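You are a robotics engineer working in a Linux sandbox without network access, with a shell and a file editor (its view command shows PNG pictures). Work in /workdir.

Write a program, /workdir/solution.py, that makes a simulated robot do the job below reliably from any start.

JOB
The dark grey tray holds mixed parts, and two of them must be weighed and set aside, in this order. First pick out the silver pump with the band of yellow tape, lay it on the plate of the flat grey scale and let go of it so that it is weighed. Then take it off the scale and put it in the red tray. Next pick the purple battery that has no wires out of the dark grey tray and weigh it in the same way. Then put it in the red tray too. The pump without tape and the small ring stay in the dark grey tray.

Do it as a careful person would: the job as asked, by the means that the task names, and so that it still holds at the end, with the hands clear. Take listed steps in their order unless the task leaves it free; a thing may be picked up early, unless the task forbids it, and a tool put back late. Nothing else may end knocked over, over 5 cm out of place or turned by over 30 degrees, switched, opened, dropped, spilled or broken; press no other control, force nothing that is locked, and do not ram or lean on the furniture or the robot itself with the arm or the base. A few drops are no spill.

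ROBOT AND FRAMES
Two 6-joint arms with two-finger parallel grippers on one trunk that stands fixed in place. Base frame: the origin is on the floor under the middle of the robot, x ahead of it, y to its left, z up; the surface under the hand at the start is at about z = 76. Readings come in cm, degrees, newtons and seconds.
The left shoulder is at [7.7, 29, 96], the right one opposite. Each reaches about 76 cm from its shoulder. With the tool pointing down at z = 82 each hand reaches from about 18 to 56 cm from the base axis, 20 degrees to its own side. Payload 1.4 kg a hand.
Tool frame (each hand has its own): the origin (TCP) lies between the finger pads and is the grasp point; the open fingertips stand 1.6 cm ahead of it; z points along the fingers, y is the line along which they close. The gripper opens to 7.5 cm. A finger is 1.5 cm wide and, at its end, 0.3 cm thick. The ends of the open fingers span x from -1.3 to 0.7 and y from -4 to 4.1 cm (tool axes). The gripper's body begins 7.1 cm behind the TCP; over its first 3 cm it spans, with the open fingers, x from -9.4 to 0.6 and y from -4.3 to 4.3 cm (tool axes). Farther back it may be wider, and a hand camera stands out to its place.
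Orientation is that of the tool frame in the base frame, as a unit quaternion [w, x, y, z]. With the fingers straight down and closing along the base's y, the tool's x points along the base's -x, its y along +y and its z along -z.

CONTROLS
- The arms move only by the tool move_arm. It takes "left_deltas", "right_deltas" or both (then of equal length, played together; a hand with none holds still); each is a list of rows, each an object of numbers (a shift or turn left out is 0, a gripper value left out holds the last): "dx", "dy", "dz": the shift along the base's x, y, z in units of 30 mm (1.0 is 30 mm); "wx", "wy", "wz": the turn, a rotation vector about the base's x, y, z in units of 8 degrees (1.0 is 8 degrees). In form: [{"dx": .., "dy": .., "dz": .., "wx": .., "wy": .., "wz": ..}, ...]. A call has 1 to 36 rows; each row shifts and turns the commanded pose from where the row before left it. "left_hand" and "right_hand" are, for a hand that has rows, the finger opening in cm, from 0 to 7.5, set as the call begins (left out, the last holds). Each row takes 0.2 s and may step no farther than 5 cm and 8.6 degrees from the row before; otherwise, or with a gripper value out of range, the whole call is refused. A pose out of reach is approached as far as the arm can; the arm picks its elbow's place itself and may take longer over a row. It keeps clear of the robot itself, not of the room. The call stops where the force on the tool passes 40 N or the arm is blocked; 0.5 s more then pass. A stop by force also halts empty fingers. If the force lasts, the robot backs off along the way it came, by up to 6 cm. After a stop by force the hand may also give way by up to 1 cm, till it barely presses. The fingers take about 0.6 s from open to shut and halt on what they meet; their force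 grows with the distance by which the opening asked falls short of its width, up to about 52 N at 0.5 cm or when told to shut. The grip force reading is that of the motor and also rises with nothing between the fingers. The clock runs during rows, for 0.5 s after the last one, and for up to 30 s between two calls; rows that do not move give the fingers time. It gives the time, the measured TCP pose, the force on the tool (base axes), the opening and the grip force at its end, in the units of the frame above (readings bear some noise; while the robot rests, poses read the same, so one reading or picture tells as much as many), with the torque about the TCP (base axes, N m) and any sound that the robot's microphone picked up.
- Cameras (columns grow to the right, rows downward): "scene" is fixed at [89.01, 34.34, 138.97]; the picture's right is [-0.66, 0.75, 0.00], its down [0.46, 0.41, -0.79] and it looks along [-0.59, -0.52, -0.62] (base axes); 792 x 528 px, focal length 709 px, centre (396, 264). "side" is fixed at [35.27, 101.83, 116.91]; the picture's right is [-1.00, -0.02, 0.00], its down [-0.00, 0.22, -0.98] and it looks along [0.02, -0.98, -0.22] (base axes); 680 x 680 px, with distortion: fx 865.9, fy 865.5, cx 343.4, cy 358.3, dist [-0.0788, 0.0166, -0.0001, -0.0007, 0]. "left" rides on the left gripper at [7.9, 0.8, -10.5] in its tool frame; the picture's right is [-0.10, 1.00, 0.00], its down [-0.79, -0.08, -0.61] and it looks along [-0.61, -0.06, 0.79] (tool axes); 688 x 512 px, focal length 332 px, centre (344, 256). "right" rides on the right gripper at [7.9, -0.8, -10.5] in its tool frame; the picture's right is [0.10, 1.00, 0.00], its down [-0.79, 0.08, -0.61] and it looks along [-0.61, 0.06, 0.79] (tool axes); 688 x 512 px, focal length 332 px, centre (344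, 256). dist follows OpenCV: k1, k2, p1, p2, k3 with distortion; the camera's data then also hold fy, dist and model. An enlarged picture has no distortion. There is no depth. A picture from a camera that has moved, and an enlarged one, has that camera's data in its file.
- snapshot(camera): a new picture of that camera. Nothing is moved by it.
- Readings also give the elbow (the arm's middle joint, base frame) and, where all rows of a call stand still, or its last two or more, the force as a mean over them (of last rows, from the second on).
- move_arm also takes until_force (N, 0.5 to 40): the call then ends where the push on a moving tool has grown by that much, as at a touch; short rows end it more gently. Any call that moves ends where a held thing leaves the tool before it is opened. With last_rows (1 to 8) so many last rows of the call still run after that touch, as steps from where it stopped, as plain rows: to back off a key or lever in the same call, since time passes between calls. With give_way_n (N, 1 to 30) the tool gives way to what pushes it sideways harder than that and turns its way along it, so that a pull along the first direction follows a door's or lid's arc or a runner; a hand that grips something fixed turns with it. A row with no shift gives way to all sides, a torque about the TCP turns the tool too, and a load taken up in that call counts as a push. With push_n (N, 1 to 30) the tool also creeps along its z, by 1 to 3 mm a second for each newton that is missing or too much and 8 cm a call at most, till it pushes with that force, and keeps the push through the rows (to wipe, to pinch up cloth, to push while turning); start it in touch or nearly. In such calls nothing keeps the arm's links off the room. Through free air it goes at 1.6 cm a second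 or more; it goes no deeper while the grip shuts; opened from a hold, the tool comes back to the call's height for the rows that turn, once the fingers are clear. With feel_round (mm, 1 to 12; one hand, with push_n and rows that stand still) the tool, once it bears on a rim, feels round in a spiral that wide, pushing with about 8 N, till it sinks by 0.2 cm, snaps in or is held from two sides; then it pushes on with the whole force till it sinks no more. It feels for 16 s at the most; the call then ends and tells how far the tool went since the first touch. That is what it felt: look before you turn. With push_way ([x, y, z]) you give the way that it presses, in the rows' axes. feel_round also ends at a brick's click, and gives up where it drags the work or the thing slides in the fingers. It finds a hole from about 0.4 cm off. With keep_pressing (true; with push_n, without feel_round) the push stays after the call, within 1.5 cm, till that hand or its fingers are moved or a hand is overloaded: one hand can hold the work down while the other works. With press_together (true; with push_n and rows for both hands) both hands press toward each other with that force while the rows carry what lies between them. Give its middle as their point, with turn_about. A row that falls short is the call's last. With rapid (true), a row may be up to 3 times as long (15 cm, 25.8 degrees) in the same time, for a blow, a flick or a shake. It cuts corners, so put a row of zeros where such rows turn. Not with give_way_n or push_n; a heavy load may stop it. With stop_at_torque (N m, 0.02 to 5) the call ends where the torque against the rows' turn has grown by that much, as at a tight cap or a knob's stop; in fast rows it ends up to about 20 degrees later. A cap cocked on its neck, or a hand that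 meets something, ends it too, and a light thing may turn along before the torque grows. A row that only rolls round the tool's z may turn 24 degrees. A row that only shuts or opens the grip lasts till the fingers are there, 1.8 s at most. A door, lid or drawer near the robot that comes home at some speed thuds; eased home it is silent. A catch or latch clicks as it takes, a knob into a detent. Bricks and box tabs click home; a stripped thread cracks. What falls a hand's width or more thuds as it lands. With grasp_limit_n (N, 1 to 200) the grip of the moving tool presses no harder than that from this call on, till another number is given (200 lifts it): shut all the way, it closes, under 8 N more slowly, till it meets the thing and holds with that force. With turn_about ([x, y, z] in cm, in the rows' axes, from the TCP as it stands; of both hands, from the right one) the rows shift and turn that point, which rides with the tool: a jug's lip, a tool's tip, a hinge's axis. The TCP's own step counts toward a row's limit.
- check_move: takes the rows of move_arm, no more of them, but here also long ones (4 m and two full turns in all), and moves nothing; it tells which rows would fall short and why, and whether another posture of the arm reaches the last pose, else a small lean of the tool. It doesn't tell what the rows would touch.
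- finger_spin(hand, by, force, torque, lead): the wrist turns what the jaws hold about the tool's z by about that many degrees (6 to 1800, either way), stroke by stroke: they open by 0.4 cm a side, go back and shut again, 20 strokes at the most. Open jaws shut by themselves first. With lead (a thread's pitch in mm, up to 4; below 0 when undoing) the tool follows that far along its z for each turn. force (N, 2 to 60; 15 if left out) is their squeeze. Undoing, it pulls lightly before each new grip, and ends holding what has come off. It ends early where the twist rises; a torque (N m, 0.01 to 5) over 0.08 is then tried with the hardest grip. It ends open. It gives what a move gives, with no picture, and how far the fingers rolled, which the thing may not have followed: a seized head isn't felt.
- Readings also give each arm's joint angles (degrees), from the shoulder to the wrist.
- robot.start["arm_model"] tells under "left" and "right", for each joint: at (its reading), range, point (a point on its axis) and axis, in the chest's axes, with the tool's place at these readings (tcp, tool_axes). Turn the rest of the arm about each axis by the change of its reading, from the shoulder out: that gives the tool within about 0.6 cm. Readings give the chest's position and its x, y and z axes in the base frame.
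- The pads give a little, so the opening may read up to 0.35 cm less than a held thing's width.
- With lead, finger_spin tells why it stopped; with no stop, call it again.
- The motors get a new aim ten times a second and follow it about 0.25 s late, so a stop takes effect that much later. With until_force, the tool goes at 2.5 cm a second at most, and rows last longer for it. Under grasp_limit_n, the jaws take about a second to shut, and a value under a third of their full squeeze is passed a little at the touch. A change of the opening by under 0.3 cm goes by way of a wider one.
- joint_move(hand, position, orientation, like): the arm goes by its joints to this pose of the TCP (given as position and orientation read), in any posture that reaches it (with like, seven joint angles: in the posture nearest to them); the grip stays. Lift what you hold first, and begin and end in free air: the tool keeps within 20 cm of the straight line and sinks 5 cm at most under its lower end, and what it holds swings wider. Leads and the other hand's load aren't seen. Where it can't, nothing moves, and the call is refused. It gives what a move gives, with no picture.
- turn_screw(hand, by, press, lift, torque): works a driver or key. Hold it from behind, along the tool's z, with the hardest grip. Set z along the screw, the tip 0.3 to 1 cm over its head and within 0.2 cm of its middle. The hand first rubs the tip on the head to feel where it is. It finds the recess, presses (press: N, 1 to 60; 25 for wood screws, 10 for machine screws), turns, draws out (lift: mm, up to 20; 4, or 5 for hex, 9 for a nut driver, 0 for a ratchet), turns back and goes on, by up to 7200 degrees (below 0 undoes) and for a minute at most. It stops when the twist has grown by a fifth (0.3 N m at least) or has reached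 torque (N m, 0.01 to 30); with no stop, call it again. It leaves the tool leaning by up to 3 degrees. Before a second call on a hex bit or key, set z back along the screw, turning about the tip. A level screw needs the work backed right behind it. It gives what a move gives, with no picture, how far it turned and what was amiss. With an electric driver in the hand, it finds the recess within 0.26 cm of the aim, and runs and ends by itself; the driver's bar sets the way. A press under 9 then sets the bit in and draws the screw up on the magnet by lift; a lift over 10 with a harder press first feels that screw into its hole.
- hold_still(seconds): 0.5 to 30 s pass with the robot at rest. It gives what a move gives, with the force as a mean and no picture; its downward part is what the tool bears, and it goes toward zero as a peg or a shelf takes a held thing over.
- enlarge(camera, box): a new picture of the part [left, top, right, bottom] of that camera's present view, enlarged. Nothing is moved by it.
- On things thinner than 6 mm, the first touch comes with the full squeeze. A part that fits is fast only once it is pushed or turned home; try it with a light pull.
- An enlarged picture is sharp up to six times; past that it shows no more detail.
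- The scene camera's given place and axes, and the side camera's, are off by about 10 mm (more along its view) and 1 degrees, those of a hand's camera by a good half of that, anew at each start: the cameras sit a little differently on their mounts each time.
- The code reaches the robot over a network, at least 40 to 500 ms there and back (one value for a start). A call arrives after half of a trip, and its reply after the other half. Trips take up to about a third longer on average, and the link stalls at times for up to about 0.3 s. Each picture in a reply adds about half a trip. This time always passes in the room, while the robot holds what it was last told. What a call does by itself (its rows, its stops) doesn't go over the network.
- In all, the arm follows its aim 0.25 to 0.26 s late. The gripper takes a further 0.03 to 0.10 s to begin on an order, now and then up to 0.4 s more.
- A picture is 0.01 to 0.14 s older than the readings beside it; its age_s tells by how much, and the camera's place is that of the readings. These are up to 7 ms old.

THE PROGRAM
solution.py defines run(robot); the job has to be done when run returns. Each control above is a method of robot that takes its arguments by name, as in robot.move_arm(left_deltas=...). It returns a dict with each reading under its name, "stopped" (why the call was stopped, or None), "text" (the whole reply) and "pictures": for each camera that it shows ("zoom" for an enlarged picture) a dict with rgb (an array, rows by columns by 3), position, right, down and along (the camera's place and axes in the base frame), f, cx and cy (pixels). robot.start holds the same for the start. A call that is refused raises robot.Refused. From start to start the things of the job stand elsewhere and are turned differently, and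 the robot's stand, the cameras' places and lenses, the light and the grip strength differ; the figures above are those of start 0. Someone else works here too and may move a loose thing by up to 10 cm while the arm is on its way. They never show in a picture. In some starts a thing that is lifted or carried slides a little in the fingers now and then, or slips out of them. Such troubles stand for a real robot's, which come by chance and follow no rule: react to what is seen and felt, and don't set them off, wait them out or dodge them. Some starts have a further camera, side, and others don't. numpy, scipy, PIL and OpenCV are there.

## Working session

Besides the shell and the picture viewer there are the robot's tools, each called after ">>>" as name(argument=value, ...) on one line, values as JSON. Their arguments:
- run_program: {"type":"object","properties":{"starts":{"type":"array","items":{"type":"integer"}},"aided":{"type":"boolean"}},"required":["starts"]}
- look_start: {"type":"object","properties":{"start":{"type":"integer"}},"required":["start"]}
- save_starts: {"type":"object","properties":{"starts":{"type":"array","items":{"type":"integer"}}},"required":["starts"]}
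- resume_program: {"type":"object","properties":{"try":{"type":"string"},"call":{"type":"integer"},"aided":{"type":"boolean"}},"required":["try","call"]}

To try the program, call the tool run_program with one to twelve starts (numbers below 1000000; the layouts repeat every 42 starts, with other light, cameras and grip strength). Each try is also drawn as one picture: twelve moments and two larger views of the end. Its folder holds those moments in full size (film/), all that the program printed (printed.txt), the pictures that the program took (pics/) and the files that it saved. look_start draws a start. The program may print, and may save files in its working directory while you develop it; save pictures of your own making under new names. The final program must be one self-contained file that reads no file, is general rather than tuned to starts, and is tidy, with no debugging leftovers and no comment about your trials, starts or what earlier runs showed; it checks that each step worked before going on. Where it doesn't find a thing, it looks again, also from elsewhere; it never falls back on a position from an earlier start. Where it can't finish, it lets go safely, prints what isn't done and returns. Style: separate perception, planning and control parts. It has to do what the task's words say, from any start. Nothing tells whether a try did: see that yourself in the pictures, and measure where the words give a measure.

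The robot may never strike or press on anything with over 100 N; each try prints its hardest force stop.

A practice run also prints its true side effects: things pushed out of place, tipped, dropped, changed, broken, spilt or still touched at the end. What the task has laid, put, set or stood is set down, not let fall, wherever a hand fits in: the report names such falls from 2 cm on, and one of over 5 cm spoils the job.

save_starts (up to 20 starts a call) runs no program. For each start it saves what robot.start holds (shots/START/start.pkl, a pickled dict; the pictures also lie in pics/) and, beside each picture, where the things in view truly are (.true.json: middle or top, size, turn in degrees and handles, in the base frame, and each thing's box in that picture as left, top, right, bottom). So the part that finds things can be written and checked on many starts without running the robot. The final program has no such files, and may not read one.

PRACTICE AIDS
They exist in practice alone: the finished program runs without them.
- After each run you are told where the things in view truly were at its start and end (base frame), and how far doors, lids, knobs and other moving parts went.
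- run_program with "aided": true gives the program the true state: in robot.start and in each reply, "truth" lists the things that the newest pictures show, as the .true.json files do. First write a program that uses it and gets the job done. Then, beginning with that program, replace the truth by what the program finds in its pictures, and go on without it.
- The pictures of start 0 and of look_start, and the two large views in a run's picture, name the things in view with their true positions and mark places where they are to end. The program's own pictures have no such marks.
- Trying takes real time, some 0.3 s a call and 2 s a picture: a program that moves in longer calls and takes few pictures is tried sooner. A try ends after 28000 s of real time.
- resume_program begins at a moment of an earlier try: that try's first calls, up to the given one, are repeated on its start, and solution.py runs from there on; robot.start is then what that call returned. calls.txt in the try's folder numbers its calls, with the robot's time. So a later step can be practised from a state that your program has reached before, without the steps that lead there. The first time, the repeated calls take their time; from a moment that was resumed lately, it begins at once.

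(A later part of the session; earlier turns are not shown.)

```bash
cd /workdir; sed -n 420,880p solution.py
```

```text
    def cover(self, placing, lumps, margin):
        """Mask of the pixels that these convex pieces take up."""
        mask = np.zeros((self.height, self.width), np.uint8)
        for lump in lumps:
            pixels = np.clip(self.pixels(apply(placing, lump)), -4000, 4000)
            cv2.fillConvexPoly(mask, cv2.convexHull(np.rint(pixels).astype(np.int32)), 1)
        return cv2.dilate(mask, np.ones((2 * margin + 1,) * 2, np.uint8)) > 0

    def draw(self, placing, outline):
        """Pixel places and edge normals of an outline that `placing` puts into the camera's frame."""
        here = self.pixels(apply(placing, outline[:, :3]))
        ahead = self.pixels(apply(placing, outline[:, :3] + 0.05 * outline[:, 3:])) - here
        return here, unit(ahead[..., ::-1] * [1, -1])

    def nearness(self, placing, outline, reach):
        """For each outline point, how near an edge of its direction lies (0 to 1), and whether it is in view."""
        here, normal = self.draw(placing, outline)
        row, column, seen = self.index(here)
        k = np.rint(np.arctan2(normal[..., 1], normal[..., 0]) * self.DIRECTIONS / np.pi).astype(int)
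        near = 1 / (1 + (self.edge_distance[k % self.DIRECTIONS, row, column] / reach) ** 2)
        return np.where(seen, near, 0.4), seen

    def tint(self, placing, probes, unseen=0.5):
        """How well the probes' points have their colours (0 to 1)."""
        shares = [np.zeros(placing.shape[:-2])] if not probes else []
        for points, image in probes:
            row, column, seen = self.index(self.pixels(apply(placing, points)))
            weight = np.where(seen, 1, unseen)
            shares.append((weight * np.where(seen, image[row, column], 0.5)).sum(-1) / (weight.sum(-1) + 0.01))
        return np.mean(shares, 0)

    def edge_offsets(self, here, normal, reach):
        """Signed distance along each normal to the likeliest edge, and that edge's weight."""
        steps = np.arange(-2 * reach - 1, 2 * reach + 1.01, 0.5)
        probe = np.clip(here[:, None] + steps[:, None] * normal[:, None], -9, 9999).astype(np.float32)
        gx, gy = [cv2.remap(g, probe[..., 0], probe[..., 1], cv2.INTER_CUBIC) for g in (self.gx, self.gy)]
        nx, ny = normal[:, 0, None, None], normal[:, 1, None, None]
        across = np.sqrt(((gx * nx + gy * ny) ** 2).mean(2))
        along = np.sqrt(((gy * nx - gx * ny) ** 2).mean(2))
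        before, middle, after = across[:, :-2], across[:, 1:-1], across[:, 2:]
        peak = (middle > before) & (middle >= after) & (middle > self.faint) & (middle > 2 * along[:, 1:-1])
        place = steps[1:-1] + 0.25 * (after - before) / np.maximum(2 * middle - before - after, 1e-6)
        weight = peak * middle / (middle + 3 * self.faint) / (1 + (place / reach) ** 2) ** 2
        each, best = np.arange(len(here)), weight.argmax(1)
        weight = weight[each, best] * self.index(here)[2]
        return np.where(weight > 0, place[each, best], 0), weight


def agreement(views, changes, reach):
    """How well the edges and colours agree with each of the changed poses."""
    total = 0
    for picture, placing, outline, probes in views:
        poses = placing(changes)
        total = total + picture.nearness(poses, outline, reach)[0].mean(-1) + 0.6 * picture.tint(poses, probes)
    return total / len(views)


def fit(views, spread, rounds=9, crowd=400):
    """The likeliest change of a pose, given the edges and colours in some pictures.

    In each view, placing(changes) gives the shape's poses in the camera's frame. `spread` is the size of
    change expected beforehand. An annealed random search is followed by least squares.
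    """
    spread = np.asarray(spread, float)
    size, rng = len(spread), np.random.default_rng(0)

    def slopes(view, change):
        nearby = change + np.vstack([np.zeros(size), 0.01 * np.diag(spread)])
        here, normal = view.picture.draw(view.placing(nearby), view.outline)
        return here[0], normal[0], 100 * ((here[1:] - here[0]) * normal[0]).sum(-1).T

    def rate(changes, reach):
        return agreement(views, changes, reach) - 0.004 * ((changes / spread) ** 2).sum(-1)

    def polish(change):
        for reach in (2, 1.5, 1.2, 1, 1):
            stiffness, pull = np.eye(size), -change / spread
            for view in views:
                here, normal, slope = slopes(view, change)
                offset, weight = view.picture.edge_offsets(here, normal, reach)
                stiffness = stiffness + 0.5 * slope.T @ (slope * weight[:, None])
                pull = pull + 0.5 * slope.T @ (offset * weight)
            change = change + spread * np.linalg.solve(stiffness, pull)
        near, seen = np.hstack([view.picture.nearness(view.placing(change), view.outline, 1.5) for view in views])
        tint = np.mean([view.picture.tint(view.placing(change), view.probes, unseen=0.01) for view in views])
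        return Fit(change, (near > 0.5).sum() / max(seen.sum(), 20), tint, seen.mean(), rate(change, 1.0))

    moves = []
    for view in views:
        here, _, slope = slopes(view, np.zeros(size))
        moves.append(slope[view.picture.index(here)[2]])
    moves = np.vstack(moves)
    if len(moves) < 12:
        return Fit(np.zeros(size), 0.0, 0.0, 0.0, 0.0)
    metric = moves.T @ moves / len(moves)
    changes = spread * rng.normal(size=(3 * crowd, size)) * rng.uniform(0.3, 1.4, (3 * crowd, 1))
    for reach in np.geomspace(np.clip(0.35 * np.sqrt(np.trace(metric)), 2, 12), 1.5, rounds):
        best = changes[np.argsort(-rate(changes, reach))[:crowd // 10]]
        shake = np.linalg.cholesky(inv(metric * size / reach ** 2 + 4 * np.eye(size)))
        steps = rng.normal(size=(crowd, size)) @ shake.T * rng.uniform(0.3, 1.8, (crowd, 1))
        changes = np.vstack([best, np.repeat(best, 10, 0) + spread * steps])
    leaders = changes[np.argsort(-rate(changes, 1.5))[:24:6]]
    return max(map(polish, leaders), key=lambda result: result.score)


def best_score(candidate):
    return candidate[0].score


def towards(places, eye):
    """The poses of a cylinder, rolled so that their z points to the eye."""
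    x, position = places[..., :3, 0], places[..., :3, 3]
    y = unit(np.cross(eye - position, x))
    return pose(np.stack([x, y, np.cross(x, y)], -1), position)


def lying(change):
    """Transform for [x, y, z, yaw, pitch]."""
    return flat_pose(*np.moveaxis(change[..., :4], -1, 0)) @ spin(1, change[..., 4])


class Eye:
    """A hand's camera. It knows how it sits on the gripper, and how far the hand is off its readings."""

    def __init__(self, tool, picture):
        self.reported_mount = self.mount = inv(tool) @ picture.reported
        self.error = np.zeros(6)
        self.anchor = self.anchored_at = None

    def read_tool(self, picture):
        return picture.reported @ inv(self.reported_mount)

    def camera(self, picture):
        return corrected(self.read_tool(picture), self.error) @ self.mount

    def calibrate(self, pictures):
        """Finds the camera's true place from the wide-open fingers in its pictures."""
        def placing(change):
            return inv(corrected(self.reported_mount, change))

        result = fit([View(picture, placing, finger_outline(WIDE_OPEN), []) for picture in pictures],
                     [0.5, 0.5, 0.5, 0.35, 0.35, 0.35])
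        self.mount = corrected(self.reported_mount, result.change)
        return result.support > 0.7

    def past_gripper(self, picture, opening):
        return picture.masked(picture.cover(inv(self.mount), gripper_lumps(opening), 3))

    # ---- trays and scale ----

    def _fit_fixture(self, picture, fixture, guess, looseness):
        """Fits the hand's error in height and tilt together with the fixture's place and heading."""
        tool = self.read_tool(picture)
        distance, angle = apart(tool, self.anchored_at) if self.anchor else (99, 99)
        sag, tilt = min(0.55, 0.12 + 0.02 * distance + 0.004 * angle), min(2.5, 0.4 + 0.05 * distance + 0.02 * angle)
        spread = np.hypot([sag, sag, sag, tilt, tilt, tilt], np.array([1, 1, 0, 0, 0, 3]) * looseness)
        eye = (inv(guess) @ self.camera(picture))[:3, 3]

        def placing(change):
            camera = corrected(tool, self.error + change * HAND_SHARE) @ self.mount
            return inv(camera) @ corrected(guess, change * (1 - HAND_SHARE))

        probes = [(points, picture.colours[colour]) for points, colour in fixture.probes(eye)]
        result = fit([View(picture, placing, fixture.outline(eye), probes)], spread)
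        face = [(fixture.face, picture.colours[fixture.finish])]
        return result._replace(tint=picture.tint(placing(result.change), face, unseen=0.01))

    def _accept(self, picture, fixture, guess, result):
        self.error = self.error + result.change * HAND_SHARE
        self.anchor, self.anchored_at = fixture, self.read_tool(picture)
        fixture.place = corrected(guess, result.change * (1 - HAND_SHARE))

    def track(self, picture, fixture):
        """Finds a fixture near its known place, and corrects the hand's pose by it."""
        for looseness in (0.15, 0.9) if self.anchor is fixture else (0.9,):
            result = self._fit_fixture(picture, fixture, fixture.place, looseness)
            if result.support > 0.62 and result.tint > 0.65 * fixture.purity and result.shown > 0.2:
                self._accept(picture, fixture, fixture.place, result)
                return True
        return False

    def detect(self, picture, fixture, strict=False):
        """Finds a fixture anywhere in the picture. Only a strict look, from near by, is to be trusted."""
        found = [(self._fit_fixture(picture, fixture, guess, 1.2), guess) for guess in self._scan(picture, fixture)]
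        found = [(result, guess) for result, guess in found if result.support > 0.77 and result.shown > 0.62
                 and result.tint > fixture.purity and result.score > (0.98 if strict else 0.89)]
        if not found:
            return False
        result, guess = max(found, key=best_score)
        known = fixture.place
        self._accept(picture, fixture, guess, result)
        if isinstance(fixture, Scale):
            reverse = self._button_contrast(picture, fixture) < 0
        else:
            reverse = known is not None and known[:3, 0] @ fixture.place[:3, 0] < 0
        if reverse:
            fixture.place = fixture.place @ spin(2, 180)
        return True

    def _scan(self, picture, fixture):
        """A few likely places for a fixture, by a coarse sweep over the bench."""
        camera = self.camera(picture)
        middles = grid(np.arange(15, 80, 1.4), np.arange(-65, 65, 1.4), [BENCH_Z])
        middles = middles[norm(middles - camera[:3, 3], axis=1) < 75]
        above = np.array([0, 0, 40.0])
        signature = [(points, picture.colours[colour]) for points, colour in fixture.signature(above)]
        core = [(grid([-3.5, 0, 3.5], [-3.5, 0, 3.5], [fixture.height]), signature[0][1])]
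        filled = picture.tint(inv(camera) @ pose(position=middles), core, unseen=1)
        middles = middles[np.argsort(-filled)[:min(2000, int((filled > 0.62).sum()))]]
        if not len(middles):
            return []
        spot, yaw = grid(np.arange(len(middles)), np.arange(0, 180, 9)).T
        places = flat_pose(*middles[spot.astype(int)].T, yaw)
        poses = inv(camera) @ places
        score = (picture.nearness(poses, fixture.ring(-0.1, step=1.2), 5)[0].mean(-1)
                 + picture.tint(poses, signature, unseen=1))
        guesses = []
        while len(guesses) < 3 and score.max() > 1.15:
            guesses.append(places[score.argmax()])
            score[norm(places[:, :3, 3] - guesses[-1][:3, 3], axis=1) < 4] = 0
        return guesses

    def _button_contrast(self, picture, scale):
        """Above 0 if the dark tare button lies at the scale's -x end; unseen, it is taken to face the robot."""
        shades = []
        for place in (scale.place, scale.place @ spin(2, 180)):
            placing = inv(self.camera(picture)) @ place
            points = [rounded_box([size, size], 0.9 * size, 0, 0.3)[:, :3] + scale.button for size in (0.65, 1.7)]
            (row, column, seen), (ring_row, ring_column, _) = [picture.index(picture.pixels(apply(placing, each)))
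                                                               for each in points]
            ratio = np.median(picture.smooth[row, column]) / (np.median(picture.smooth[ring_row, ring_column]) + 1)
            shades.append(ratio if seen.all() else 0.85)
        return shades[1] - shades[0] + 0.05 * scale.place[:2, 0] @ unit(scale.place[:2, 3])

    # ---- parts ----

    @staticmethod
    def _part_view(picture, camera, part, place):
        eye = camera[:3, 3]
        outline = part.outline(apply(inv(towards(place, eye)), eye[None])[0] if place.ndim == 2 else UP)
        return View(picture, lambda change: inv(camera) @ towards(place @ lying(change), eye), outline,
                    [(points, picture.colours[colour]) for points, colour in part.probes()])

    @staticmethod
    def _patches(picture, part):
        """The most striking patches of the part's colour: their middle pixels and their areas."""
        mask = ((picture.colours[part.colour] > 0.9) & ~picture.hidden).astype(np.uint8)
        mask = cv2.morphologyEx(mask, cv2.MORPH_CLOSE, np.ones((3, 3), np.uint8))
        _, labels, stats, middles = cv2.connectedComponentsWithStats(mask)
        strength = np.bincount(labels[mask > 0], np.ptp(picture.smooth[mask > 0], axis=1) ** 2)
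        return [(middles[k], stats[k, cv2.CC_STAT_AREA]) for k in 1 + np.argsort(-strength[1:])[:12]]

    def _within(self, picture, holder, fixtures):
        """The picture without what the trays and the scale may hide of a part in or on this holder."""
        for each in fixtures:
            placing = inv(self.camera(picture)) @ each.place
            if each is holder and isinstance(each, Tray):
                picture = picture.masked(~picture.cover(placing, [each.ring(-each.wall, step=0.2)[:, :3]], 0))
            elif each is not holder and each.height > holder.floor and not isinstance(holder, Tray):
                picture = picture.masked(picture.cover(placing, [each.ring(0.1, step=0.2)[:, :3]], 2))
        return picture

    def track_part(self, picture, part, fixtures, sure_of_height=True, may_be_hidden=False):
        """Finds a part near its known place."""
        picture, camera = self._within(picture, part.holder, fixtures), self.camera(picture)
        level = abs(part.local[2, 0]) < 0.05 and sure_of_height
        result = fit([self._part_view(picture, camera, part, part.place)],
                     [0.4, 0.4, 0.03 if level else 0.4, 5, 0.3 if level else 3])
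        if result.shown < 0.25:
            return may_be_hidden
        if result.support < 0.4 or result.tint < part.purity:
            return False
        part.local = part.local @ lying(result.change)
        if level:
            part.local[2, 3] = (part.local[2, 3] + 3 * (part.holder.floor + part.radius)) / 4
        return True

    def _best_place(self, picture, part, places, doubts=0.0):
        """The best fit of a part from among many level places, and its pose. It may also lie on something."""
        camera = self.camera(picture)

        def refine(guess, spread, handicap=0.0):
            result = fit([self._part_view(picture, camera, part, guess)], spread, rounds=6, crowd=200)
            return result._replace(score=result.score - handicap), guess

        score = agreement([self._part_view(picture, camera, part, places)], np.zeros(5), 3) - doubts
        first = places[score.argmax()]
        second = places[np.argmax(score * (places[:, :3, 0] @ first[:3, 0] < 0.8))]
        level = max((refine(guess, [0.35, 0.35, 0.03, 6, 0.3]) for guess in (first, second)), key=best_score)
        result, guess = max(level, refine(level[1], [0.7, 0.7, 0.8, 10, 10], 0.25), key=best_score)
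        return result, guess @ lying(result.change)

    def sweep(self, picture, part, tray, others):
        """Finds a part that has no colour of its own anywhere in a tray, among other parts that are known."""
        picture = self._within(picture, tray, [tray])
        for other in (each for each in others if each.holder is tray):
            picture = picture.masked(picture.cover(inv(self.camera(picture)) @ other.place, other.lumps(), 0))
        x, y, yaw = grid(np.arange(-4.4, 4.5, 0.4), np.arange(-4.4, 4.5, 0.4), np.arange(0, 360, 9)).T
        places = flat_pose(x, y, tray.floor + part.radius, yaw)
        likely = (np.abs(apply(places, part.axis_points())[..., :2]) < tray.half - 0.6).all((1, 2))
        if part.holder is tray:  # it may have rolled or skewed since the last look, but not turned end for end
            likely &= places[:, :3, 0] @ part.local[:3, 0] > -0.2
        result, place = self._best_place(picture, part, tray.place @ places[likely])
        if result.score < 0.88 or result.shown < 0.6:
            return False
        part.holder, part.local = tray, inv(tray.place) @ place
        return True

    def box_round(self, picture, part):
        """The part of the picture to enlarge for a close look at a part."""
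        middle = picture.pixels(apply(inv(self.camera(picture)) @ part.place, part.axis_points())).mean(0)
        size = np.array([picture.width, picture.height])
        corner = np.clip(middle - size / 2 / ZOOM, 0, size - size / ZOOM)
        return [int(value) for value in (*corner, *(corner + size / ZOOM))]

    def roll_scores(self, picture, pump):
        """How well a close picture agrees with each of the ROLLS of a pump, by its spouts and terminals."""
        camera = self.camera(picture)
        result = fit([self._part_view(picture, camera, pump, pump.place)], [0.3, 0.3, 0.3, 3, 1])
        place, body = inv(camera) @ pump.place @ lying(result.change), pump.lumps()[:1]
        slack = grid(np.linspace(-0.2, 0.2, 9), np.linspace(-0.2, 0.2, 9), [0])
        rolled, beside = shifted(place @ spin(0, ROLLS)[:, None], slack), picture.masked(picture.cover(place, body, 0))
        terminals = picture.tint(rolled, [(pump.terminals, cv2.blur(picture.colours['faintly yellow'], (3, 3)))])
        spouts = []
        for y, z, radius, stretch in pump.spouts:
            sides = np.vstack([trace(grid(stretch, [side], [0]), 0.12) for side in (-radius, radius)])
            spouts.append(beside.nearness(towards(rolled @ flat_pose(0, y, z, 0), np.zeros(3)), sides, 1.5)[0].mean(-1))
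        return sum((score - (slack ** 2).sum(1)).max(1) for score in (terminals, np.mean(spouts, 0)))

    def detect_part(self, picture, part, holders):
        """All sightings of a part in the picture, the best first."""
        camera, sightings = self.camera(picture), []
        for pixel, area in self._patches(picture, part):
            holder = next(each for each in holders if self._shows(picture, pixel, each))
            height = BENCH_Z + holder.floor + part.radius
            spot = picture.on_level(camera, pixel[None], height + 0.3 * part.radius)[0]
            whole = 2 * part.radius * np.ptp(part.coloured) * (picture.focal / norm(spot - camera[:3, 3])) ** 2
            if not 0.08 * whole < area < 3 * whole or norm(spot - camera[:3, 3]) > 60 or any(
                    norm(each.point - spot[:2]) < 2.6 for each in sightings):
                continue
            offsets = np.linspace(-1, 1, 7)
            dx, dy, yaw = grid(offsets, offsets, np.arange(0, 360 if part.nozzle else 180, 10)).T
            places = flat_pose(spot[0] + dx, spot[1] + dy, height, yaw) @ flat_pose(-np.mean(part.coloured), 0, 0, 0)
            doubts = 0.3 * self._overlap(part, places, holders) if holder is Bench else 0.0
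            result, place = self._best_place(self._within(picture, holder, holders), part, places, doubts)
            if result.support > 0.45 and result.tint > 0.68 and result.shown > 0.4 and not (
                    holder is Bench and not part.nozzle and self._may_be_wired(picture, part, place, holders)):
                sightings.append(Sighting(holder, inv(holder.place) @ place, place[:2, 3], result.score))
        return sorted(sightings, key=lambda each: -each.score)

    @staticmethod
    def _overlap(part, places, holders):
        """How far a part at each of these places on the bench would reach into a tray or the scale (0 to 1)."""
        room = [each.distance(apply(inv(each.place) @ places, part.axis_points()), False).min(1)
                for each in holders if each is not Bench]
        return 1 - ramp(np.min(room, 0) / part.radius, 0, 0.7)

    def _shows(self, picture, pixel, holder):
        """Whether the pixel looks into this tray, or onto this scale or bench."""
        if holder is Bench:
            return True
        spot = picture.on_level(self.camera(picture), pixel[None], BENCH_Z + max(holder.height, holder.floor + 0.8))
        return bool((np.abs(apply(inv(holder.place), spot)[0, :2]) < holder.half).all())

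    def _may_be_wired(self, picture, part, place, holders):
        """Whether a red lead starts at one of the part's ends, or the gripper hides an end."""
        camera = self.camera(picture)
        r, g, b = cv2.split(picture.smooth)
        lead = r - np.maximum(g, b) > 0.12 * r + 6
        for tray in holders:
            if isinstance(tray, Tray):
                box = np.vstack([tray.ring(0.7, z)[:, :3] for z in (0, tray.height)])
                lead &= ~picture.cover(inv(camera) @ tray.place, [box], 2)
        ends = [part.skin([side * part.half, side * (part.half + 2)], np.arange(0, 360, 45), 0.2) for side in (1, -1)]
        doubtful = (lead | picture.hidden) & picture.cover(inv(camera) @ place, ends, 1)
        return doubtful.sum() > 0.04 * (picture.focal / norm(place[:3, 3] - camera[:3, 3])) ** 2

    def held_part(self, picture, part, hold, holder):
        """The tool's pose in the frame of the part that it holds; unchanged if the part can't be made out."""
        place = inv(hold)
        view = self._part_view(self._within(picture, holder, [holder]), self.mount, part, place)
        near, far = fit([view], [0.5, 0.06, 0.25, 1, 5]), fit([view], [1.2, 0.06, 0.6, 1, 16])
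        result = far if far.score > near.score + 0.08 else near
        is_made_out = min(near.shown, result.shown) > 0.8 and result.support > 0.5 and result.tint > 0.5
        return inv(place @ lying(result.change)) if is_made_out else hold

    def is_still(self, pictures, part, hold):
        """Whether a part between the fingers looks the same in all the pictures, whatever their exposure."""
        region = pictures[0].cover(inv(hold @ self.mount), part.lumps(), 8)
        return np.corrcoef([picture.smooth[region].ravel() for picture in pictures]).min() > 0.95

    def clutter(self, picture, part):
        """Points that cover whatever else lies round a part, in its holder's frame."""
        camera, holder = self.camera(picture), part.holder
        free = picture.hidden | picture.cover(inv(camera) @ part.place, part.lumps(), 5)
        for z in (holder.floor, holder.height) if isinstance(holder, Tray) else ():
            free |= ~picture.cover(inv(camera) @ holder.place, [holder.ring(-holder.wall - 0.35, z)[:, :3]], 0)
        edges = picture.edges & (picture.contrast > 5 * picture.faint) & ~free
        pixels_per_cm = picture.focal / norm(part.place[:3, 3] - camera[:3, 3])
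        disc = cv2.getStructuringElement(cv2.MORPH_ELLIPSE, (int(1.8 * pixels_per_cm) | 1,) * 2)
        _, blobs, stats, _ = cv2.connectedComponentsWithStats(cv2.morphologyEx(np.uint8(edges), cv2.MORPH_CLOSE, disc))
        rows, columns = np.nonzero((blobs > 0) & (stats[blobs, cv2.CC_STAT_AREA] > 0.5 * pixels_per_cm ** 2) & ~free)
        points = picture.on_level(camera, np.c_[columns, rows], BENCH_Z + holder.floor + 1.2)
        points = apply(inv(holder.place), points[norm(points - part.place[:3, 3], axis=1) < 8])
        return points[:0 if isinstance(holder, Scale) else None, :2]


# ======================================================================================================
# Planning
# ======================================================================================================

DOWN = pose(np.diag([-1.0, 1.0, -1.0]))
BEAM_FRONT, BEAM_TOP = 16.5, 89.5
STRAIGHTEST_ELBOW = 24.0
# How far each joint trails its command, where that is regular enough to be made up for.
JOINT_PLAY = np.array([0.15, 0.72, 0.0, 0.0, 0.2, 0.2])
JOINT_SAG = np.array([0.0, 0.1, 0.0, 0.0, 0.0, 0.0])
FINGER_GAPS, TURNING_GAPS = (0.12, 0.27, 0.42, 0.57, 0.75), (0.12, 0.3, 0.5)
YAWS = np.arange(0, 360, 90)
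PITCHES, TURNING_PITCHES = np.arange(0, 36, 5), np.arange(-15, 36, 5)
EASY_LEAN, TURNING_LEAN = 15.0, 25.0

Grasp = namedtuple('Grasp', 'hand hold approach opening')


class Arm:
    """The kinematics of one arm: a turning base, three pitch joints and a two-joint wrist."""

    def __init__(self, model, chest):
        moving = [k for k, (low, high) in enumerate(model['range']) if high > low]
        self.low, self.high = np.array(model['range'])[moving].T
        self.low[2] = STRAIGHTEST_ELBOW
        self.rest = np.array(model['at'])[moving]
        self.points = points = apply(chest, np.array(model['point'])[moving])
        self.axes = axes = unit(np.array(model['axis'])[moving] @ chest[:3, :3].T)
        self.rest_tool = tool = chest @ pose(np.transpose(model['tool_axes']), model['tcp'])
        wrist = points[5] + axes[5] * ((points[4] - points[5]) @ axes[5])
        self.base, self.wrist_in_tool = points[0], apply(inv(tool), wrist[None])[0]
        outward = unit((wrist - self.base) * [1, 1, 0])
        across, plane = np.cross(UP, outward), outward + 1j * UP
        hinge = np.cross(tool[:3, 2], across)
        chain = (np.vstack([points[1:4], wrist]) - self.base) @ plane
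        self.shoulder, self.links = chain[0], np.diff(chain)
        self.hand_link = self.links[2] / (hinge @ plane)
        self.signs = np.sign([axes[0, 2], *(axes[1:4] @ -across), axes[4] @ hinge, axes[5] @ tool[:3, 2]])
        self.rest_angles = self._angles(tool)

    def _angles(self, tools):
        """Angles between the links. Places in the arm's upright plane are complex numbers."""
        wrist = tools[..., :3, :3] @ self.wrist_in_tool + tools[..., :3, 3] - self.base
        outward = unit(wrist * [1, 1, 0])
        across, plane = np.cross(UP, outward), outward + 1j * UP
        hinge = unit(np.cross(tools[..., :3, 2], across))
        hand = self.hand_link * (hinge * plane).sum(-1)
        span = (wrist * plane).sum(-1) - hand - self.shoulder
        upper, fore, length = abs(self.links[0]), abs(self.links[1]), abs(span)
        cosine = (upper ** 2 + length ** 2 - fore ** 2) / (2 * upper * length)
        upper_way = np.angle(span) + np.arccos(np.clip(cosine, -1, 1))
        fore_way = np.angle(span - upper * np.exp(1j * upper_way))
        return np.degrees(np.stack([
```

```bash
cd /workdir; sed -n 880,1330p solution.py
```

```text
        return np.degrees(np.stack([
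            np.arctan2(outward[..., 1], outward[..., 0]), upper_way, fore_way - upper_way, np.angle(hand) - fore_way,
            np.arcsin(np.clip((tools[..., :3, 2] * across).sum(-1), -1, 1)),
            np.arctan2((tools[..., :3, 1] * hinge).sum(-1), -(tools[..., :3, 0] * hinge).sum(-1))], -1))

    def joints(self, tools):
        return self.rest + self.signs * (self._angles(tools) - self.rest_angles)

    def tools(self, joints):
        result = self.rest_tool
        for k in reversed(range(len(self.axes))):
            about = pose(turn(np.multiply.outer(joints[..., k] - self.rest[k], self.axes[k])), self.points[k])
            result = about @ pose(position=-self.points[k]) @ result
        return result

    def strain(self, tools):
        """A cost that is 0 well within reach and infinite out of it."""
        joints = self.joints(tools)
        margin = np.minimum(joints - self.low, self.high - joints)
        return np.where(margin.min(-1) < 8, np.inf, (ramp(-margin, -28, -8) ** 2).sum(-1))

    def drawn_in(self, tools):
        """The poses, moved towards the base wherever they would stretch the arm too far."""
        for _ in range(12):
            far = self.joints(tools)[:, 2:3] < STRAIGHTEST_ELBOW
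            tools = shifted(tools, 0.25 * far * unit((self.base - tools[:, :3, 3]) * [1, 1, 0]))
        return tools

    def taut(self, command, reading, step):
        """The command that takes up the joints' play for a step from the reading, without moving the tool yet."""
        commanded, here, there = self.joints(np.stack([command, reading, corrected(reading, step)]))
        way = np.sign(there - here)
        play = np.maximum(way * (here + way * JOINT_PLAY - JOINT_SAG - commanded), 0)
        taken_up = way * np.minimum(play, 2 * JOINT_PLAY) * ramp(np.abs(there - here), 0.04, 0.2)
        return corrected(command, difference(self.tools(commanded + taken_up), self.tools(commanded)))

    def raised(self, command, height):
        """The command raised by the shoulder alone, so that no other joint makes the tool dip first."""
        joints = self.joints(command)
        change = difference(self.tools(joints + np.eye(6)[1]), self.tools(joints))
        return corrected(command, change * height / change[2])

    def path(self, start, end, level, stride):
        """Poses from start to end along a straight line of the joints, arching up to the given level."""
        ends = np.clip(self.joints(np.stack([start, end])), self.low, self.high)
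        share = np.linspace(0, 1, 200)[:, None]
        line = self.tools(ends[0] + share * (ends[1] - ends[0]))
        line = corrected(line, (1 - share) * difference(start, line[0]) + share * difference(end, line[-1]))
        run = np.r_[0, np.cumsum(norm(np.diff(line[:, :2, 3], axis=0), axis=1))]
        arch = np.minimum(start[2, 3] + 2 * run, end[2, 3] + 2 * (run[-1] - run))
        line[:, 2, 3] = np.maximum(np.linspace(start[2, 3], end[2, 3], len(line)), np.minimum(arch, level))
        steps = difference(line[1:], line[:-1])
        effort = np.r_[0, np.cumsum(np.maximum(norm(steps[:, :3], axis=1), norm(steps[:, 3:], axis=1) / 2.2))]
        count = int(effort[-1] / stride) + 1
        return [*line[np.searchsorted(effort, effort[-1] * np.arange(1, count) / count)], end]


def pinch(clearance, enough):
    """A cost that grows as a clearance shrinks."""
    return 2.5 * np.maximum(enough - clearance, 0) ** 2


def touch(clearance, enough):
    """As `pinch`, with more where something would be touched."""
    return pinch(clearance, enough) + 3 * ramp(-clearance, -0.25, 0)


def body_cost(tools):
    """The cost of the camera or the gripper's body coming near the bench or the robot's own beam."""
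    camera = apply(tools, CAMERA_IN_TOOL)[..., 0, :]
    body = apply(tools, grid([0.6, -9.4], [-5, 5], [-6]))
    lowest = np.minimum(camera[..., 2] - CAMERA_RADIUS, body[..., 2].min(-1)) - BENCH_Z
    off_beam = signed_distance(camera[..., 0] - BEAM_FRONT, camera[..., 2] - BEAM_TOP) - CAMERA_RADIUS
    return np.where((off_beam < 1) | (lowest < 3), np.inf, 0.1 * pinch(lowest, 6) + 0.1 * pinch(off_beam, 4))


def miss_cost(tools, misses):
    """The cost of coming near tool poses that were tried in vain."""
    return sum(np.exp(-((difference(tools, miss) / [2, 2, 2, 30, 30, 30]) ** 2).sum(-1)) for miss in misses)


def clutter_distance(points, holder, clutter):
    """How near the low ones among some points come to the clutter in or on a holder, seen from above."""
    if not len(clutter):
        return 3.0
    local = apply(inv(holder.place), points)
    is_low, near = local[..., 2] < holder.floor + 2.6, np.full(local.shape[:-1], 3.0)
    near[is_low] = cKDTree(np.unique(clutter.round(1), axis=0)).query(local[is_low, :2], distance_upper_bound=3)[0]
    return np.minimum(near.min(-1), 3)


def lift_way(tool):
    """The step that raises the tool by 1 cm without moving it across its fingers."""
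    way = UP - tool[2, 1] * tool[:3, 1]
    return way / way[2]


def hold_poses(part, yaw, offset, pitch, roll=0.0, deeper=0.0):
    """Tool poses in a lying part's frame, with the fingers as deep as the floor allows at that roll.

    With a yaw of 90 or 270 the fingers close on the part's ends, and stay above its nozzle.
    """
    pitched, rolled = np.radians(pitch), np.radians(np.abs(roll))
    upright_depth = 0.2 * part.radius + 0.33 + deeper
    depth = np.maximum((upright_depth - (part.radius + 0.4) * np.sin(rolled)) / np.cos(rolled), 0.16)
    beyond = (depth - np.where(pitch < 0, *FINGER[0, 1:3]) * np.sin(pitched)) / np.cos(pitched)
    beyond = np.where(yaw % 180 * part.nozzle > 0, -NOZZLE_RADIUS, beyond)
    lean = flat_pose(offset, 0, 0, 0) @ spin(1, -pitch)
    return spin(2, yaw) @ lean @ DOWN @ flat_pose(0, 0, beyond - FINGERTIP, 0)


def make_grasp(hand, part, hold, roll, gaps):
    """The grasp in which the open fingers come in with this roll, and leave these gaps to the part."""
    approach = spin(0, roll) @ hold @ flat_pose(0, (gaps[0] - gaps[1]) / 2, 0, 0)
    return Grasp(hand, hold, approach, 2 * part.grip_half(hold) + gaps.sum())


class Planner:
    """Chooses views, grasps and spots by their cost in reach and clearance."""

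    def __init__(self, hands, scene):
        self.hands, self.scene = hands, scene

    def view(self, point, distance, side, way, in_use):
        """The hand and the tool pose for a look at a point, preferably along `way` and from `side` degrees round."""
        pitch, swing, above, stretch = grid(np.arange(-15, 41, 5), np.arange(-60, 61, 20), [8, 13, 18],
                                            [1, 1.15, 1.3]).T
        sight = np.c_[0 * above, -np.sin(np.radians(above)), np.cos(np.radians(above))]
        choices = []
        for hand in self.hands:
            bearing = np.degrees(np.arctan2(*(point - hand.arm.base)[1::-1]))
            tools = shifted(spin(2, bearing + swing) @ spin(1, -pitch) @ DOWN, point)
            tools = tools @ pose(position=-apply(hand.eye.mount, (distance * stretch)[:, None] * sight))
            ray = unit(point - apply(tools, CAMERA_IN_TOOL)[:, 0])
            cost = (hand.strain(tools) + 6 * (1 - ray @ way) + (stretch - 1) + 0.01 * np.abs(above - 18)
                    + 0.01 * np.abs(swing - side) + 0.4 * (hand is not in_use)
                    + np.where(tools[:, 2, 3] < BENCH_Z + 10.5, np.inf, 0))
            if hand.load or not in_use.load:
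                choices.append((cost.min(), hand, tools[cost.argmin()]))
        cost, hand, tool = min(choices, key=lambda choice: choice[0])
        return (hand, tool) if np.isfinite(cost) else (None, None)

    def clearance(self, points, part, holder):
        """How far points lie from everything but the part itself."""
        distances = [each.distance(apply(inv(each.place), points), each is holder) for each in self.scene.fixtures
                     if each.place is not None and (each is not holder or isinstance(each, Tray))]
        distances += [other.distance(apply(inv(other.place), points)) for other in self.scene.parts
                      if other is not part and other.holder is holder]
        return np.min(distances + [np.full(points.shape[:-1], 9.0)], 0)

    def finger_costs(self, tools, hold, part, holder, gaps, clutter=()):
        """The cost of each finger standing open by each of the gaps, by finger and gap."""
        costs = []
        for side in (1, -1):
            for gap in gaps:
                points = apply(tools @ flat_pose(0, side * (part.grip_half(hold) + gap), 0, 0), finger_skin(side))
                cost = touch(self.clearance(points, part, holder).min(-1), 0.75) + 0.55 * pinch(gap, 0.7)
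                costs.append(cost + 0.7 * touch(clutter_distance(points, holder, clutter), 0.8))
        return np.reshape(costs, (2, len(gaps)) + tools.shape[:-2])

    def spread(self, tools, holds, part, gaps, clutter):
        """For open fingers round a part: their least cost, and the gap that each of them then leaves."""
        fingers, pairs = self.finger_costs(tools, holds, part, part.holder, gaps, clutter), grid(gaps, gaps)
        costs = (fingers[0][:, None] + fingers[1]).reshape(len(pairs), -1) + 1.5 * np.diff(pairs) ** 2
        return costs.min(0), pairs[costs.argmin(0)]

    def camera_cost(self, tools, part):
        """The cost of the hand's camera coming near a tray or the scale."""
        return touch(self.clearance(apply(tools, CAMERA_IN_TOOL)[..., 0, :], part, Bench) - CAMERA_RADIUS, 1.2)

    def sight_cost(self, tools, part):
        """The cost of a tray's wall hiding the part from the hand's camera."""
        cost = 0.0
        for tray in (self.scene.source, self.scene.target):
            middle = (inv(tray.place) @ part.place)[:3, 3]
            sight = apply(inv(tray.place) @ tools, CAMERA_IN_TOOL)[:, 0] - middle
            at_rim = middle + sight * (tray.height - middle[2]) / np.maximum(sight[:, 2:], 0.5)
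            outside = (np.abs(at_rim[:, :2]) - tray.half).max(1)
            cost = cost + (ramp(outside, -0.5, 2.5) if tray is part.holder else 2 * ramp(-outside, -1, 0.5))
        return cost

    def widest_opening(self, hand, part):
        """How far the fingers can open round a part before they come near something else."""
        half = part.grip_half(hand.hold)
        fingers = np.vstack([finger_skin(side) + [0, side * half, 0] for side in (1, -1)])
        room = self.clearance(apply(hand.place, fingers), part, part.holder).min()
        return 2 * (half + np.clip(0.6 * room, 0, 0.3 / max(abs(hand.place[2, 1]), 0.2)))

    def spots(self, part, goal):
        """The places where the part can lie on the goal, and their costs."""
        x, y, yaw = grid(np.arange(-4.8, 4.9, 1.2), np.arange(-4.8, 4.9, 1.2), np.arange(0, 360, 15)).T
        middle = goal.plate_middle if isinstance(goal, Scale) else np.zeros(2)
        local = flat_pose(middle[0] + x, middle[1] + y, goal.floor + part.radius, yaw)
        ends = apply(local, part.axis_points())
        if isinstance(goal, Scale):
            margin = (goal.plate_half - np.abs(ends[..., :2] - middle)).min((1, 2)) - part.radius
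            cost = np.where(margin < 1.6 * part.radius, np.inf, 0.05 * pinch(margin, 4))
        else:
            margin = self.clearance(apply(goal.place, ends), part, goal).min(1) - part.radius
            cost = np.where(margin < 0.5, np.inf, 0.25 * pinch(margin, 1.8))
            if part is not self.scene.parts[-1]:
                cost = cost + 0.3 * (1 - ramp(np.abs(ends[..., 1].mean(1)), 0, 1.2)) + 0.2 * np.abs(local[:, 1, 0])
        return goal.place @ local[np.isfinite(cost)], cost[np.isfinite(cost)]

    def layings(self, hand, part, goal, hold, spots):
        """The tool poses that lay a held part on the spots with some roll, and their costs, by spot and roll."""
        rolls = np.array([0, -8, 8, -16, 16])
        tools = spots[:, None] @ spin(0, rolls) @ hold
        cost = np.maximum(hand.strain(tools), hand.strain(shifted(tools, 6 * UP))) + (rolls / 16) ** 2 * 0.7
        if isinstance(goal, Tray):
            near = np.isfinite(cost)
            fingers = self.finger_costs(tools[near], hold, part, goal, [0.3])
            cost[near] += fingers.sum((0, 1)) + self.camera_cost(tools[near], part)
        return tools, cost

    def later_costs(self, part, goal, spots):
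        """For each spot on the scale, the cost of going on from there to the red tray."""
        least = np.full(len(spots), 9.0)
        if goal is self.scene.scale:
            last_spots, last_costs = self.spots(part, self.scene.target)
            for hand in self.hands:
                for yaw, pitch in grid(YAWS[::2], PITCHES[1::2]):
                    hold = hold_poses(part, yaw, 0, pitch)
                    onward = self.layings(hand, part, self.scene.target, hold, last_spots)[1] + last_costs[:, None]
                    cost = np.maximum(hand.strain(spots @ hold), hand.strain(shifted(spots @ hold, 6 * UP)))
                    least = np.minimum(least, cost + 0.4 * (pitch / 35) ** 2 + onward.min(initial=np.inf))
        return least - least.min(initial=9.0)

    def grasp(self, part, goal, lean, clutter, misses):
        """The best grasp for taking the part to the goal, or None."""
        yaw, pitch, step, roll = grid(YAWS, PITCHES, np.arange(-4, 5), np.linspace(-lean, lean, 7)).T
        by_ends = yaw % 180 > 0
        offset = step * np.where(by_ends, 0.1, 0.18 * part.half)
        holds = hold_poses(part, yaw, offset, pitch, roll)
        tools = part.place @ spin(0, roll) @ holds
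        fingers, gaps = self.spread(tools, holds, part, FINGER_GAPS, clutter)
        comfort = (fingers + self.sight_cost(tools, part) + self.camera_cost(tools, part)
                   + np.where(by_ends, 3 + 3 * offset ** 2, 0.25 * offset ** 2)
                   + 0.4 * (pitch / 35) ** 2 + 0.5 * (roll / EASY_LEAN) ** 2 + miss_cost(tools, misses))
        care = 3 if part.holder is self.scene.source else 1
        spots, spot_costs = self.spots(part, goal)
        spot_costs = spot_costs + self.later_costs(part, goal, spots)
        choices = []
        for hand in self.hands:
            cost = care * (comfort + hand.strain(tools) / 2 + hand.strain(shifted(tools, 6 * UP)) / 2)
            for kind in grid(YAWS, PITCHES):
                alike = (yaw == kind[0]) & (pitch == kind[1])
                if np.isfinite(cost[alike]).any():
                    onward = self.layings(hand, part, goal, hold_poses(part, kind[0], 0, kind[1]), spots)[1]
                    cost[alike] += (onward + spot_costs[:, None]).min(initial=np.inf)
            choices.append((cost.min(), hand, cost.argmin()))
        cost, hand, k = min(choices, key=lambda choice: choice[0])
        return make_grasp(hand, part, holds[k], roll[k], gaps[k]) if np.isfinite(cost) else None

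    def regrasp(self, part, home, angle, clutter, misses):
        """A grasp, and the pose in its tray to lay a pump down in, that turn it back by the angle or by some of it.

        The fingers lean one way to take it and the other way to lay it on one of its flats, near its home.
        If it lies too near a wall for that, it is only moved towards the middle.
        """
        tray, leans = part.holder, np.linspace(-TURNING_LEAN, TURNING_LEAN, 11)
        steps = angle - np.sign(angle) * np.arange(0, abs(angle) + part.flat / 3, part.flat)
        options = grid(YAWS[::2], TURNING_PITCHES, np.linspace(-1.6, 1.6, 5), leans, np.linspace(0, 1, 5), steps)
        yaw, pitch, offset, first, aside, step = options[np.abs(options[:, 3] + options[:, 5]) <= TURNING_LEAN].T
        last, lean = first + step, np.maximum(np.abs(first), np.abs(first + step))
        holds = hold_poses(part, yaw, offset, pitch, lean, deeper=0.3)
        spots = shifted(home, -np.outer(aside, np.clip(home[:3, 3] @ home[:3, 1], -3, 3) * home[:3, 1])) @ spin(0, last)
        stages = [part.place @ spin(0, first) @ holds, tray.place @ spots @ holds]
        inward = np.abs(part.local[:3, 3] @ home[:3, 1]) - np.abs(spots[:, :3, 3] @ home[:3, 1])
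        is_useless = (step != angle) & (np.abs(step) < part.flat / 3) & (inward < 1)
        still_to_do = 2.5 * np.abs(angle - step) / part.flat + 2 * (step != angle) * (1 - aside)
        cost = (np.where(is_useless, np.inf, still_to_do) + 0.5 * offset ** 2
                + (first ** 2 + 2 * last ** 2) / TURNING_LEAN ** 2 + miss_cost(stages[0], misses))
        spreads = [self.spread(tools, holds, part, TURNING_GAPS, clutter) for tools in stages]
        for tools, (fingers, _) in zip(stages, spreads):
            room = fingers + self.camera_cost(tools, part)
            cost += np.where(room > 2, 3 * room, room) + self.sight_cost(tools, part) / 2
        costs = np.array([cost + sum(hand.strain(tools) for tools in stages) + hand.strain(shifted(stages[0], 6 * UP))
                          for hand in self.hands])
        which, k = np.unravel_index(costs.argmin(), costs.shape)
        if not np.isfinite(costs.min()):
            return None, None
        return make_grasp(self.hands[which], part, holds[k], first[k], spreads[0][1][k]), spots[k]

    def escape(self, hand, clutter):
        """The level shift along the finger pads that takes a gripped part clear of its neighbours."""
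        part, steps = hand.load, np.linspace(-1.6, 1.6, 9)
        shifts = np.outer(steps, unit(np.cross(hand.place[:3, 1], UP)))
        skin = part.skin(np.linspace(-part.half, part.half + part.nozzle, 12), [-90, 0, 90])
        body = apply(shifted(part.place, shifts), skin)
        fingers = self.finger_costs(shifted(hand.place, shifts), hand.hold, part, part.holder, [0], clutter)
        cost = (pinch(self.clearance(body, part, part.holder).min(-1), 1.0) + fingers.sum((0, 1))
                + 0.5 * pinch(clutter_distance(body, part.holder, clutter), 2.4))
        return shifts[np.argmin(cost + 0.1 * np.abs(steps))]

    def laying(self, hand, part, goal):
        """The part's pose in the goal's frame on laying it there, level if the arm allows it; or None."""
        spots, spot_costs = self.spots(part, goal)
        spot_costs = spot_costs + self.later_costs(part, goal, spots)
        for tilt in (0, 7, -7, 14, -14):
            tilted = shifted(spots @ spin(1, tilt), part.half * abs(np.sin(np.radians(tilt))) * UP)
            tools, cost = self.layings(hand, part, goal, hand.hold, tilted)
            cost = cost + spot_costs[:, None] + 0.002 * norm(difference(tools, hand.place)[..., 3:], axis=-1)
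            if np.isfinite(cost).any():
                return inv(goal.place) @ tools[np.unravel_index(cost.argmin(), cost.shape)] @ inv(hand.hold)
        return None


# ======================================================================================================
# Control
# ======================================================================================================

ROW_UNITS = np.array([3.0, 3.0, 3.0, 8.0, 8.0, 8.0])
MOST_ROWS = 36
TRAVEL_LEVEL = BENCH_Z + 10.5
CARRY_LEVEL = BENCH_Z + 6.5
GRIP_FORCE = 35.0
MOST_SLIDE = 12.0
SETTLING_TIME = 2.5
ATTEMPTS = 10
SIDES = (0, 40, -40)
SURVEY_POINTS = [(47, -24), (47, 8), (30, 34), (33, -32), (55, -34), (46, 30), (33, 0), (57, -4), (42, -44)]


class Setback(Exception):
    """A step didn't work, and may be tried anew."""


class Shortfall(Setback):
    """The arm didn't get all the way."""


class Stuck(Exception):
    """The job can't go on."""


class Scene:
    """What is known about the things of the job."""

    def __init__(self):
        self.source, self.scale, self.target = Tray('dark grey tray', 'grey'), Scale(), Tray('red tray', 'red')
        self.fixtures = [self.source, self.scale, self.target]
        self.parts = [Part('taped pump', 'yellow', 1.2, 3.04, 0.12, (-2.5, -0.28), (-2.5, -0.28, 2.16), 2.96),
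                      Part('bare battery', 'purple', 0.72, 2.48, 0.06, (-2.48, 2.48))]
        self.bystander = BarePump()


class Hand:
    """One arm with its gripper and camera. Targets are true poses; the eye tells how the readings differ."""

    def __init__(self, robot, name):
        self.robot, self.name = robot, name
        start = robot.start
        self.arm = Arm(start['arm_model'][name], pose(np.transpose(start['chest axes']), start['chest position']))
        self._note(start)
        self.command = self.read
        self.first_picture = Picture(start['pictures'][name])
        self.eye = Eye(self.read, self.first_picture)
        self.load = self.hold = None

    def _note(self, reply):
        w, x, y, z = reply[self.name + '_orientation']
        self.read = pose(Rotation.from_quat([x, y, z, w]).as_matrix(), reply[self.name + '_position'])
        self.width = reply[self.name + '_gripper_width']

    @property
    def place(self):
        return corrected(self.read, self.eye.error)

    def aim(self, targets):
        """The readings that go with true poses."""
        return corrected(targets, -self.eye.error)

    def strain(self, targets):
        return self.arm.strain(self.aim(targets)) + body_cost(targets)

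    def snapshot(self):
        return Picture(self.robot.snapshot(camera=self.name)['pictures'][self.name])

    def enlarge(self, box):
        return Picture(self.robot.enlarge(camera=self.name, box=box)['pictures']['zoom'])

    def look(self):
        """A new picture, without the gripper and what it holds."""
        picture = self.eye.past_gripper(self.snapshot(), self.width)
        if self.load:
            return picture.masked(picture.cover(inv(self.hold @ self.eye.mount), self.load.lumps(), 8))
        return picture

    def follow(self, commands, opening=None, **options):
        """Plays commanded poses, one to a row."""
        if opening is not None:
            options[self.name + '_hand'] = float(min(opening, WIDE_OPEN))
        commands = np.array([self.command, *self.arm.drawn_in(np.array([*commands, commands[-1]]))])
        rows = [dict(zip(('dx', 'dy', 'dz', 'wx', 'wy', 'wz'), row.tolist()))
                for row in difference(commands[1:], commands[:-1]) / ROW_UNITS]
        for first in range(0, len(rows), MOST_ROWS):
            reply = self.robot.move_arm(**{self.name + '_deltas': rows[first:first + MOST_ROWS]}, **options)
            self._note(reply)
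            if reply['stopped']:
                self.command = self.read
                raise Setback(reply['stopped'])
            if 'out of reach' in reply['text']:
                self.command = self.read
                raise Shortfall('the arm fell short')
        self.command = commands[-1]

    def travel(self, target, opening=None, level=TRAVEL_LEVEL):
        """A long move through free air."""
        self.follow(self.arm.path(self.command, self.aim(target), level, 2.2 if self.load else 3.2), opening)

    def nudge(self, target, stride=1.0):
        """A short, straight move by what still lacks, which makes up for the joints' sag and play."""
        change = difference(target, self.place)
        length = max(norm(change[:3]), norm(change[3:]) / 3)
        start = self.arm.taut(self.command, self.read, change / max(length, 1))
        self.follow(corrected(start, np.outer(np.linspace(0, 1, int(length / stride) + 2), change)))

    def sink(self, target, tolerance):
        """Goes down by ever smaller steps, since the joints move in jerks and must not overshoot."""
        for _ in range(30):
            lack, lag, across = (target - self.place)[:3, 3], (self.read - self.command)[:3, 3], target[:3, 1]
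            is_blocked = lag[2] > 1.55 or norm(lag[:2]) > 1.8
            if -lack[2] < tolerance + 0.25 * is_blocked:
                break
            if is_blocked:
                raise Setback('the fingers met something')
            step = np.clip(0.45 * (-lack[2] - 0.15), 0.07, 0.6)
            self.follow([shifted(self.command, 0.35 * (lack @ across) * across - step * lift_way(target))])

    def ease(self):
        """Takes most of the push off the joints, so that none of them slips on later."""
        self.follow([corrected(self.read, 0.3 * difference(self.command, self.read))])

    def lift_off(self):
        """Raises the tool just clear of the floor, without ever pressing on it."""
        height = self.place[2, 3] + 0.5
        for _ in range(10):
            self.follow([self.arm.raised(self.command, 0.35)])
            if self.place[2, 3] > height:
                break

    def rise(self, height):
        """Up till the TCP is this high. Open fingers first leave along their length."""
        if not self.load and self.place[2, 3] < height - 3:
            self.nudge(shifted(self.place, 2 * lift_way(self.place)), 0.5)
        if self.place[2, 3] < height - 0.5:
            self.nudge(shifted(self.place, (height - self.place[2, 3]) * UP))

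    def touch_down(self, target):
        """Goes down till something holds the hand back, and eases off. Gives the height over the target."""
```

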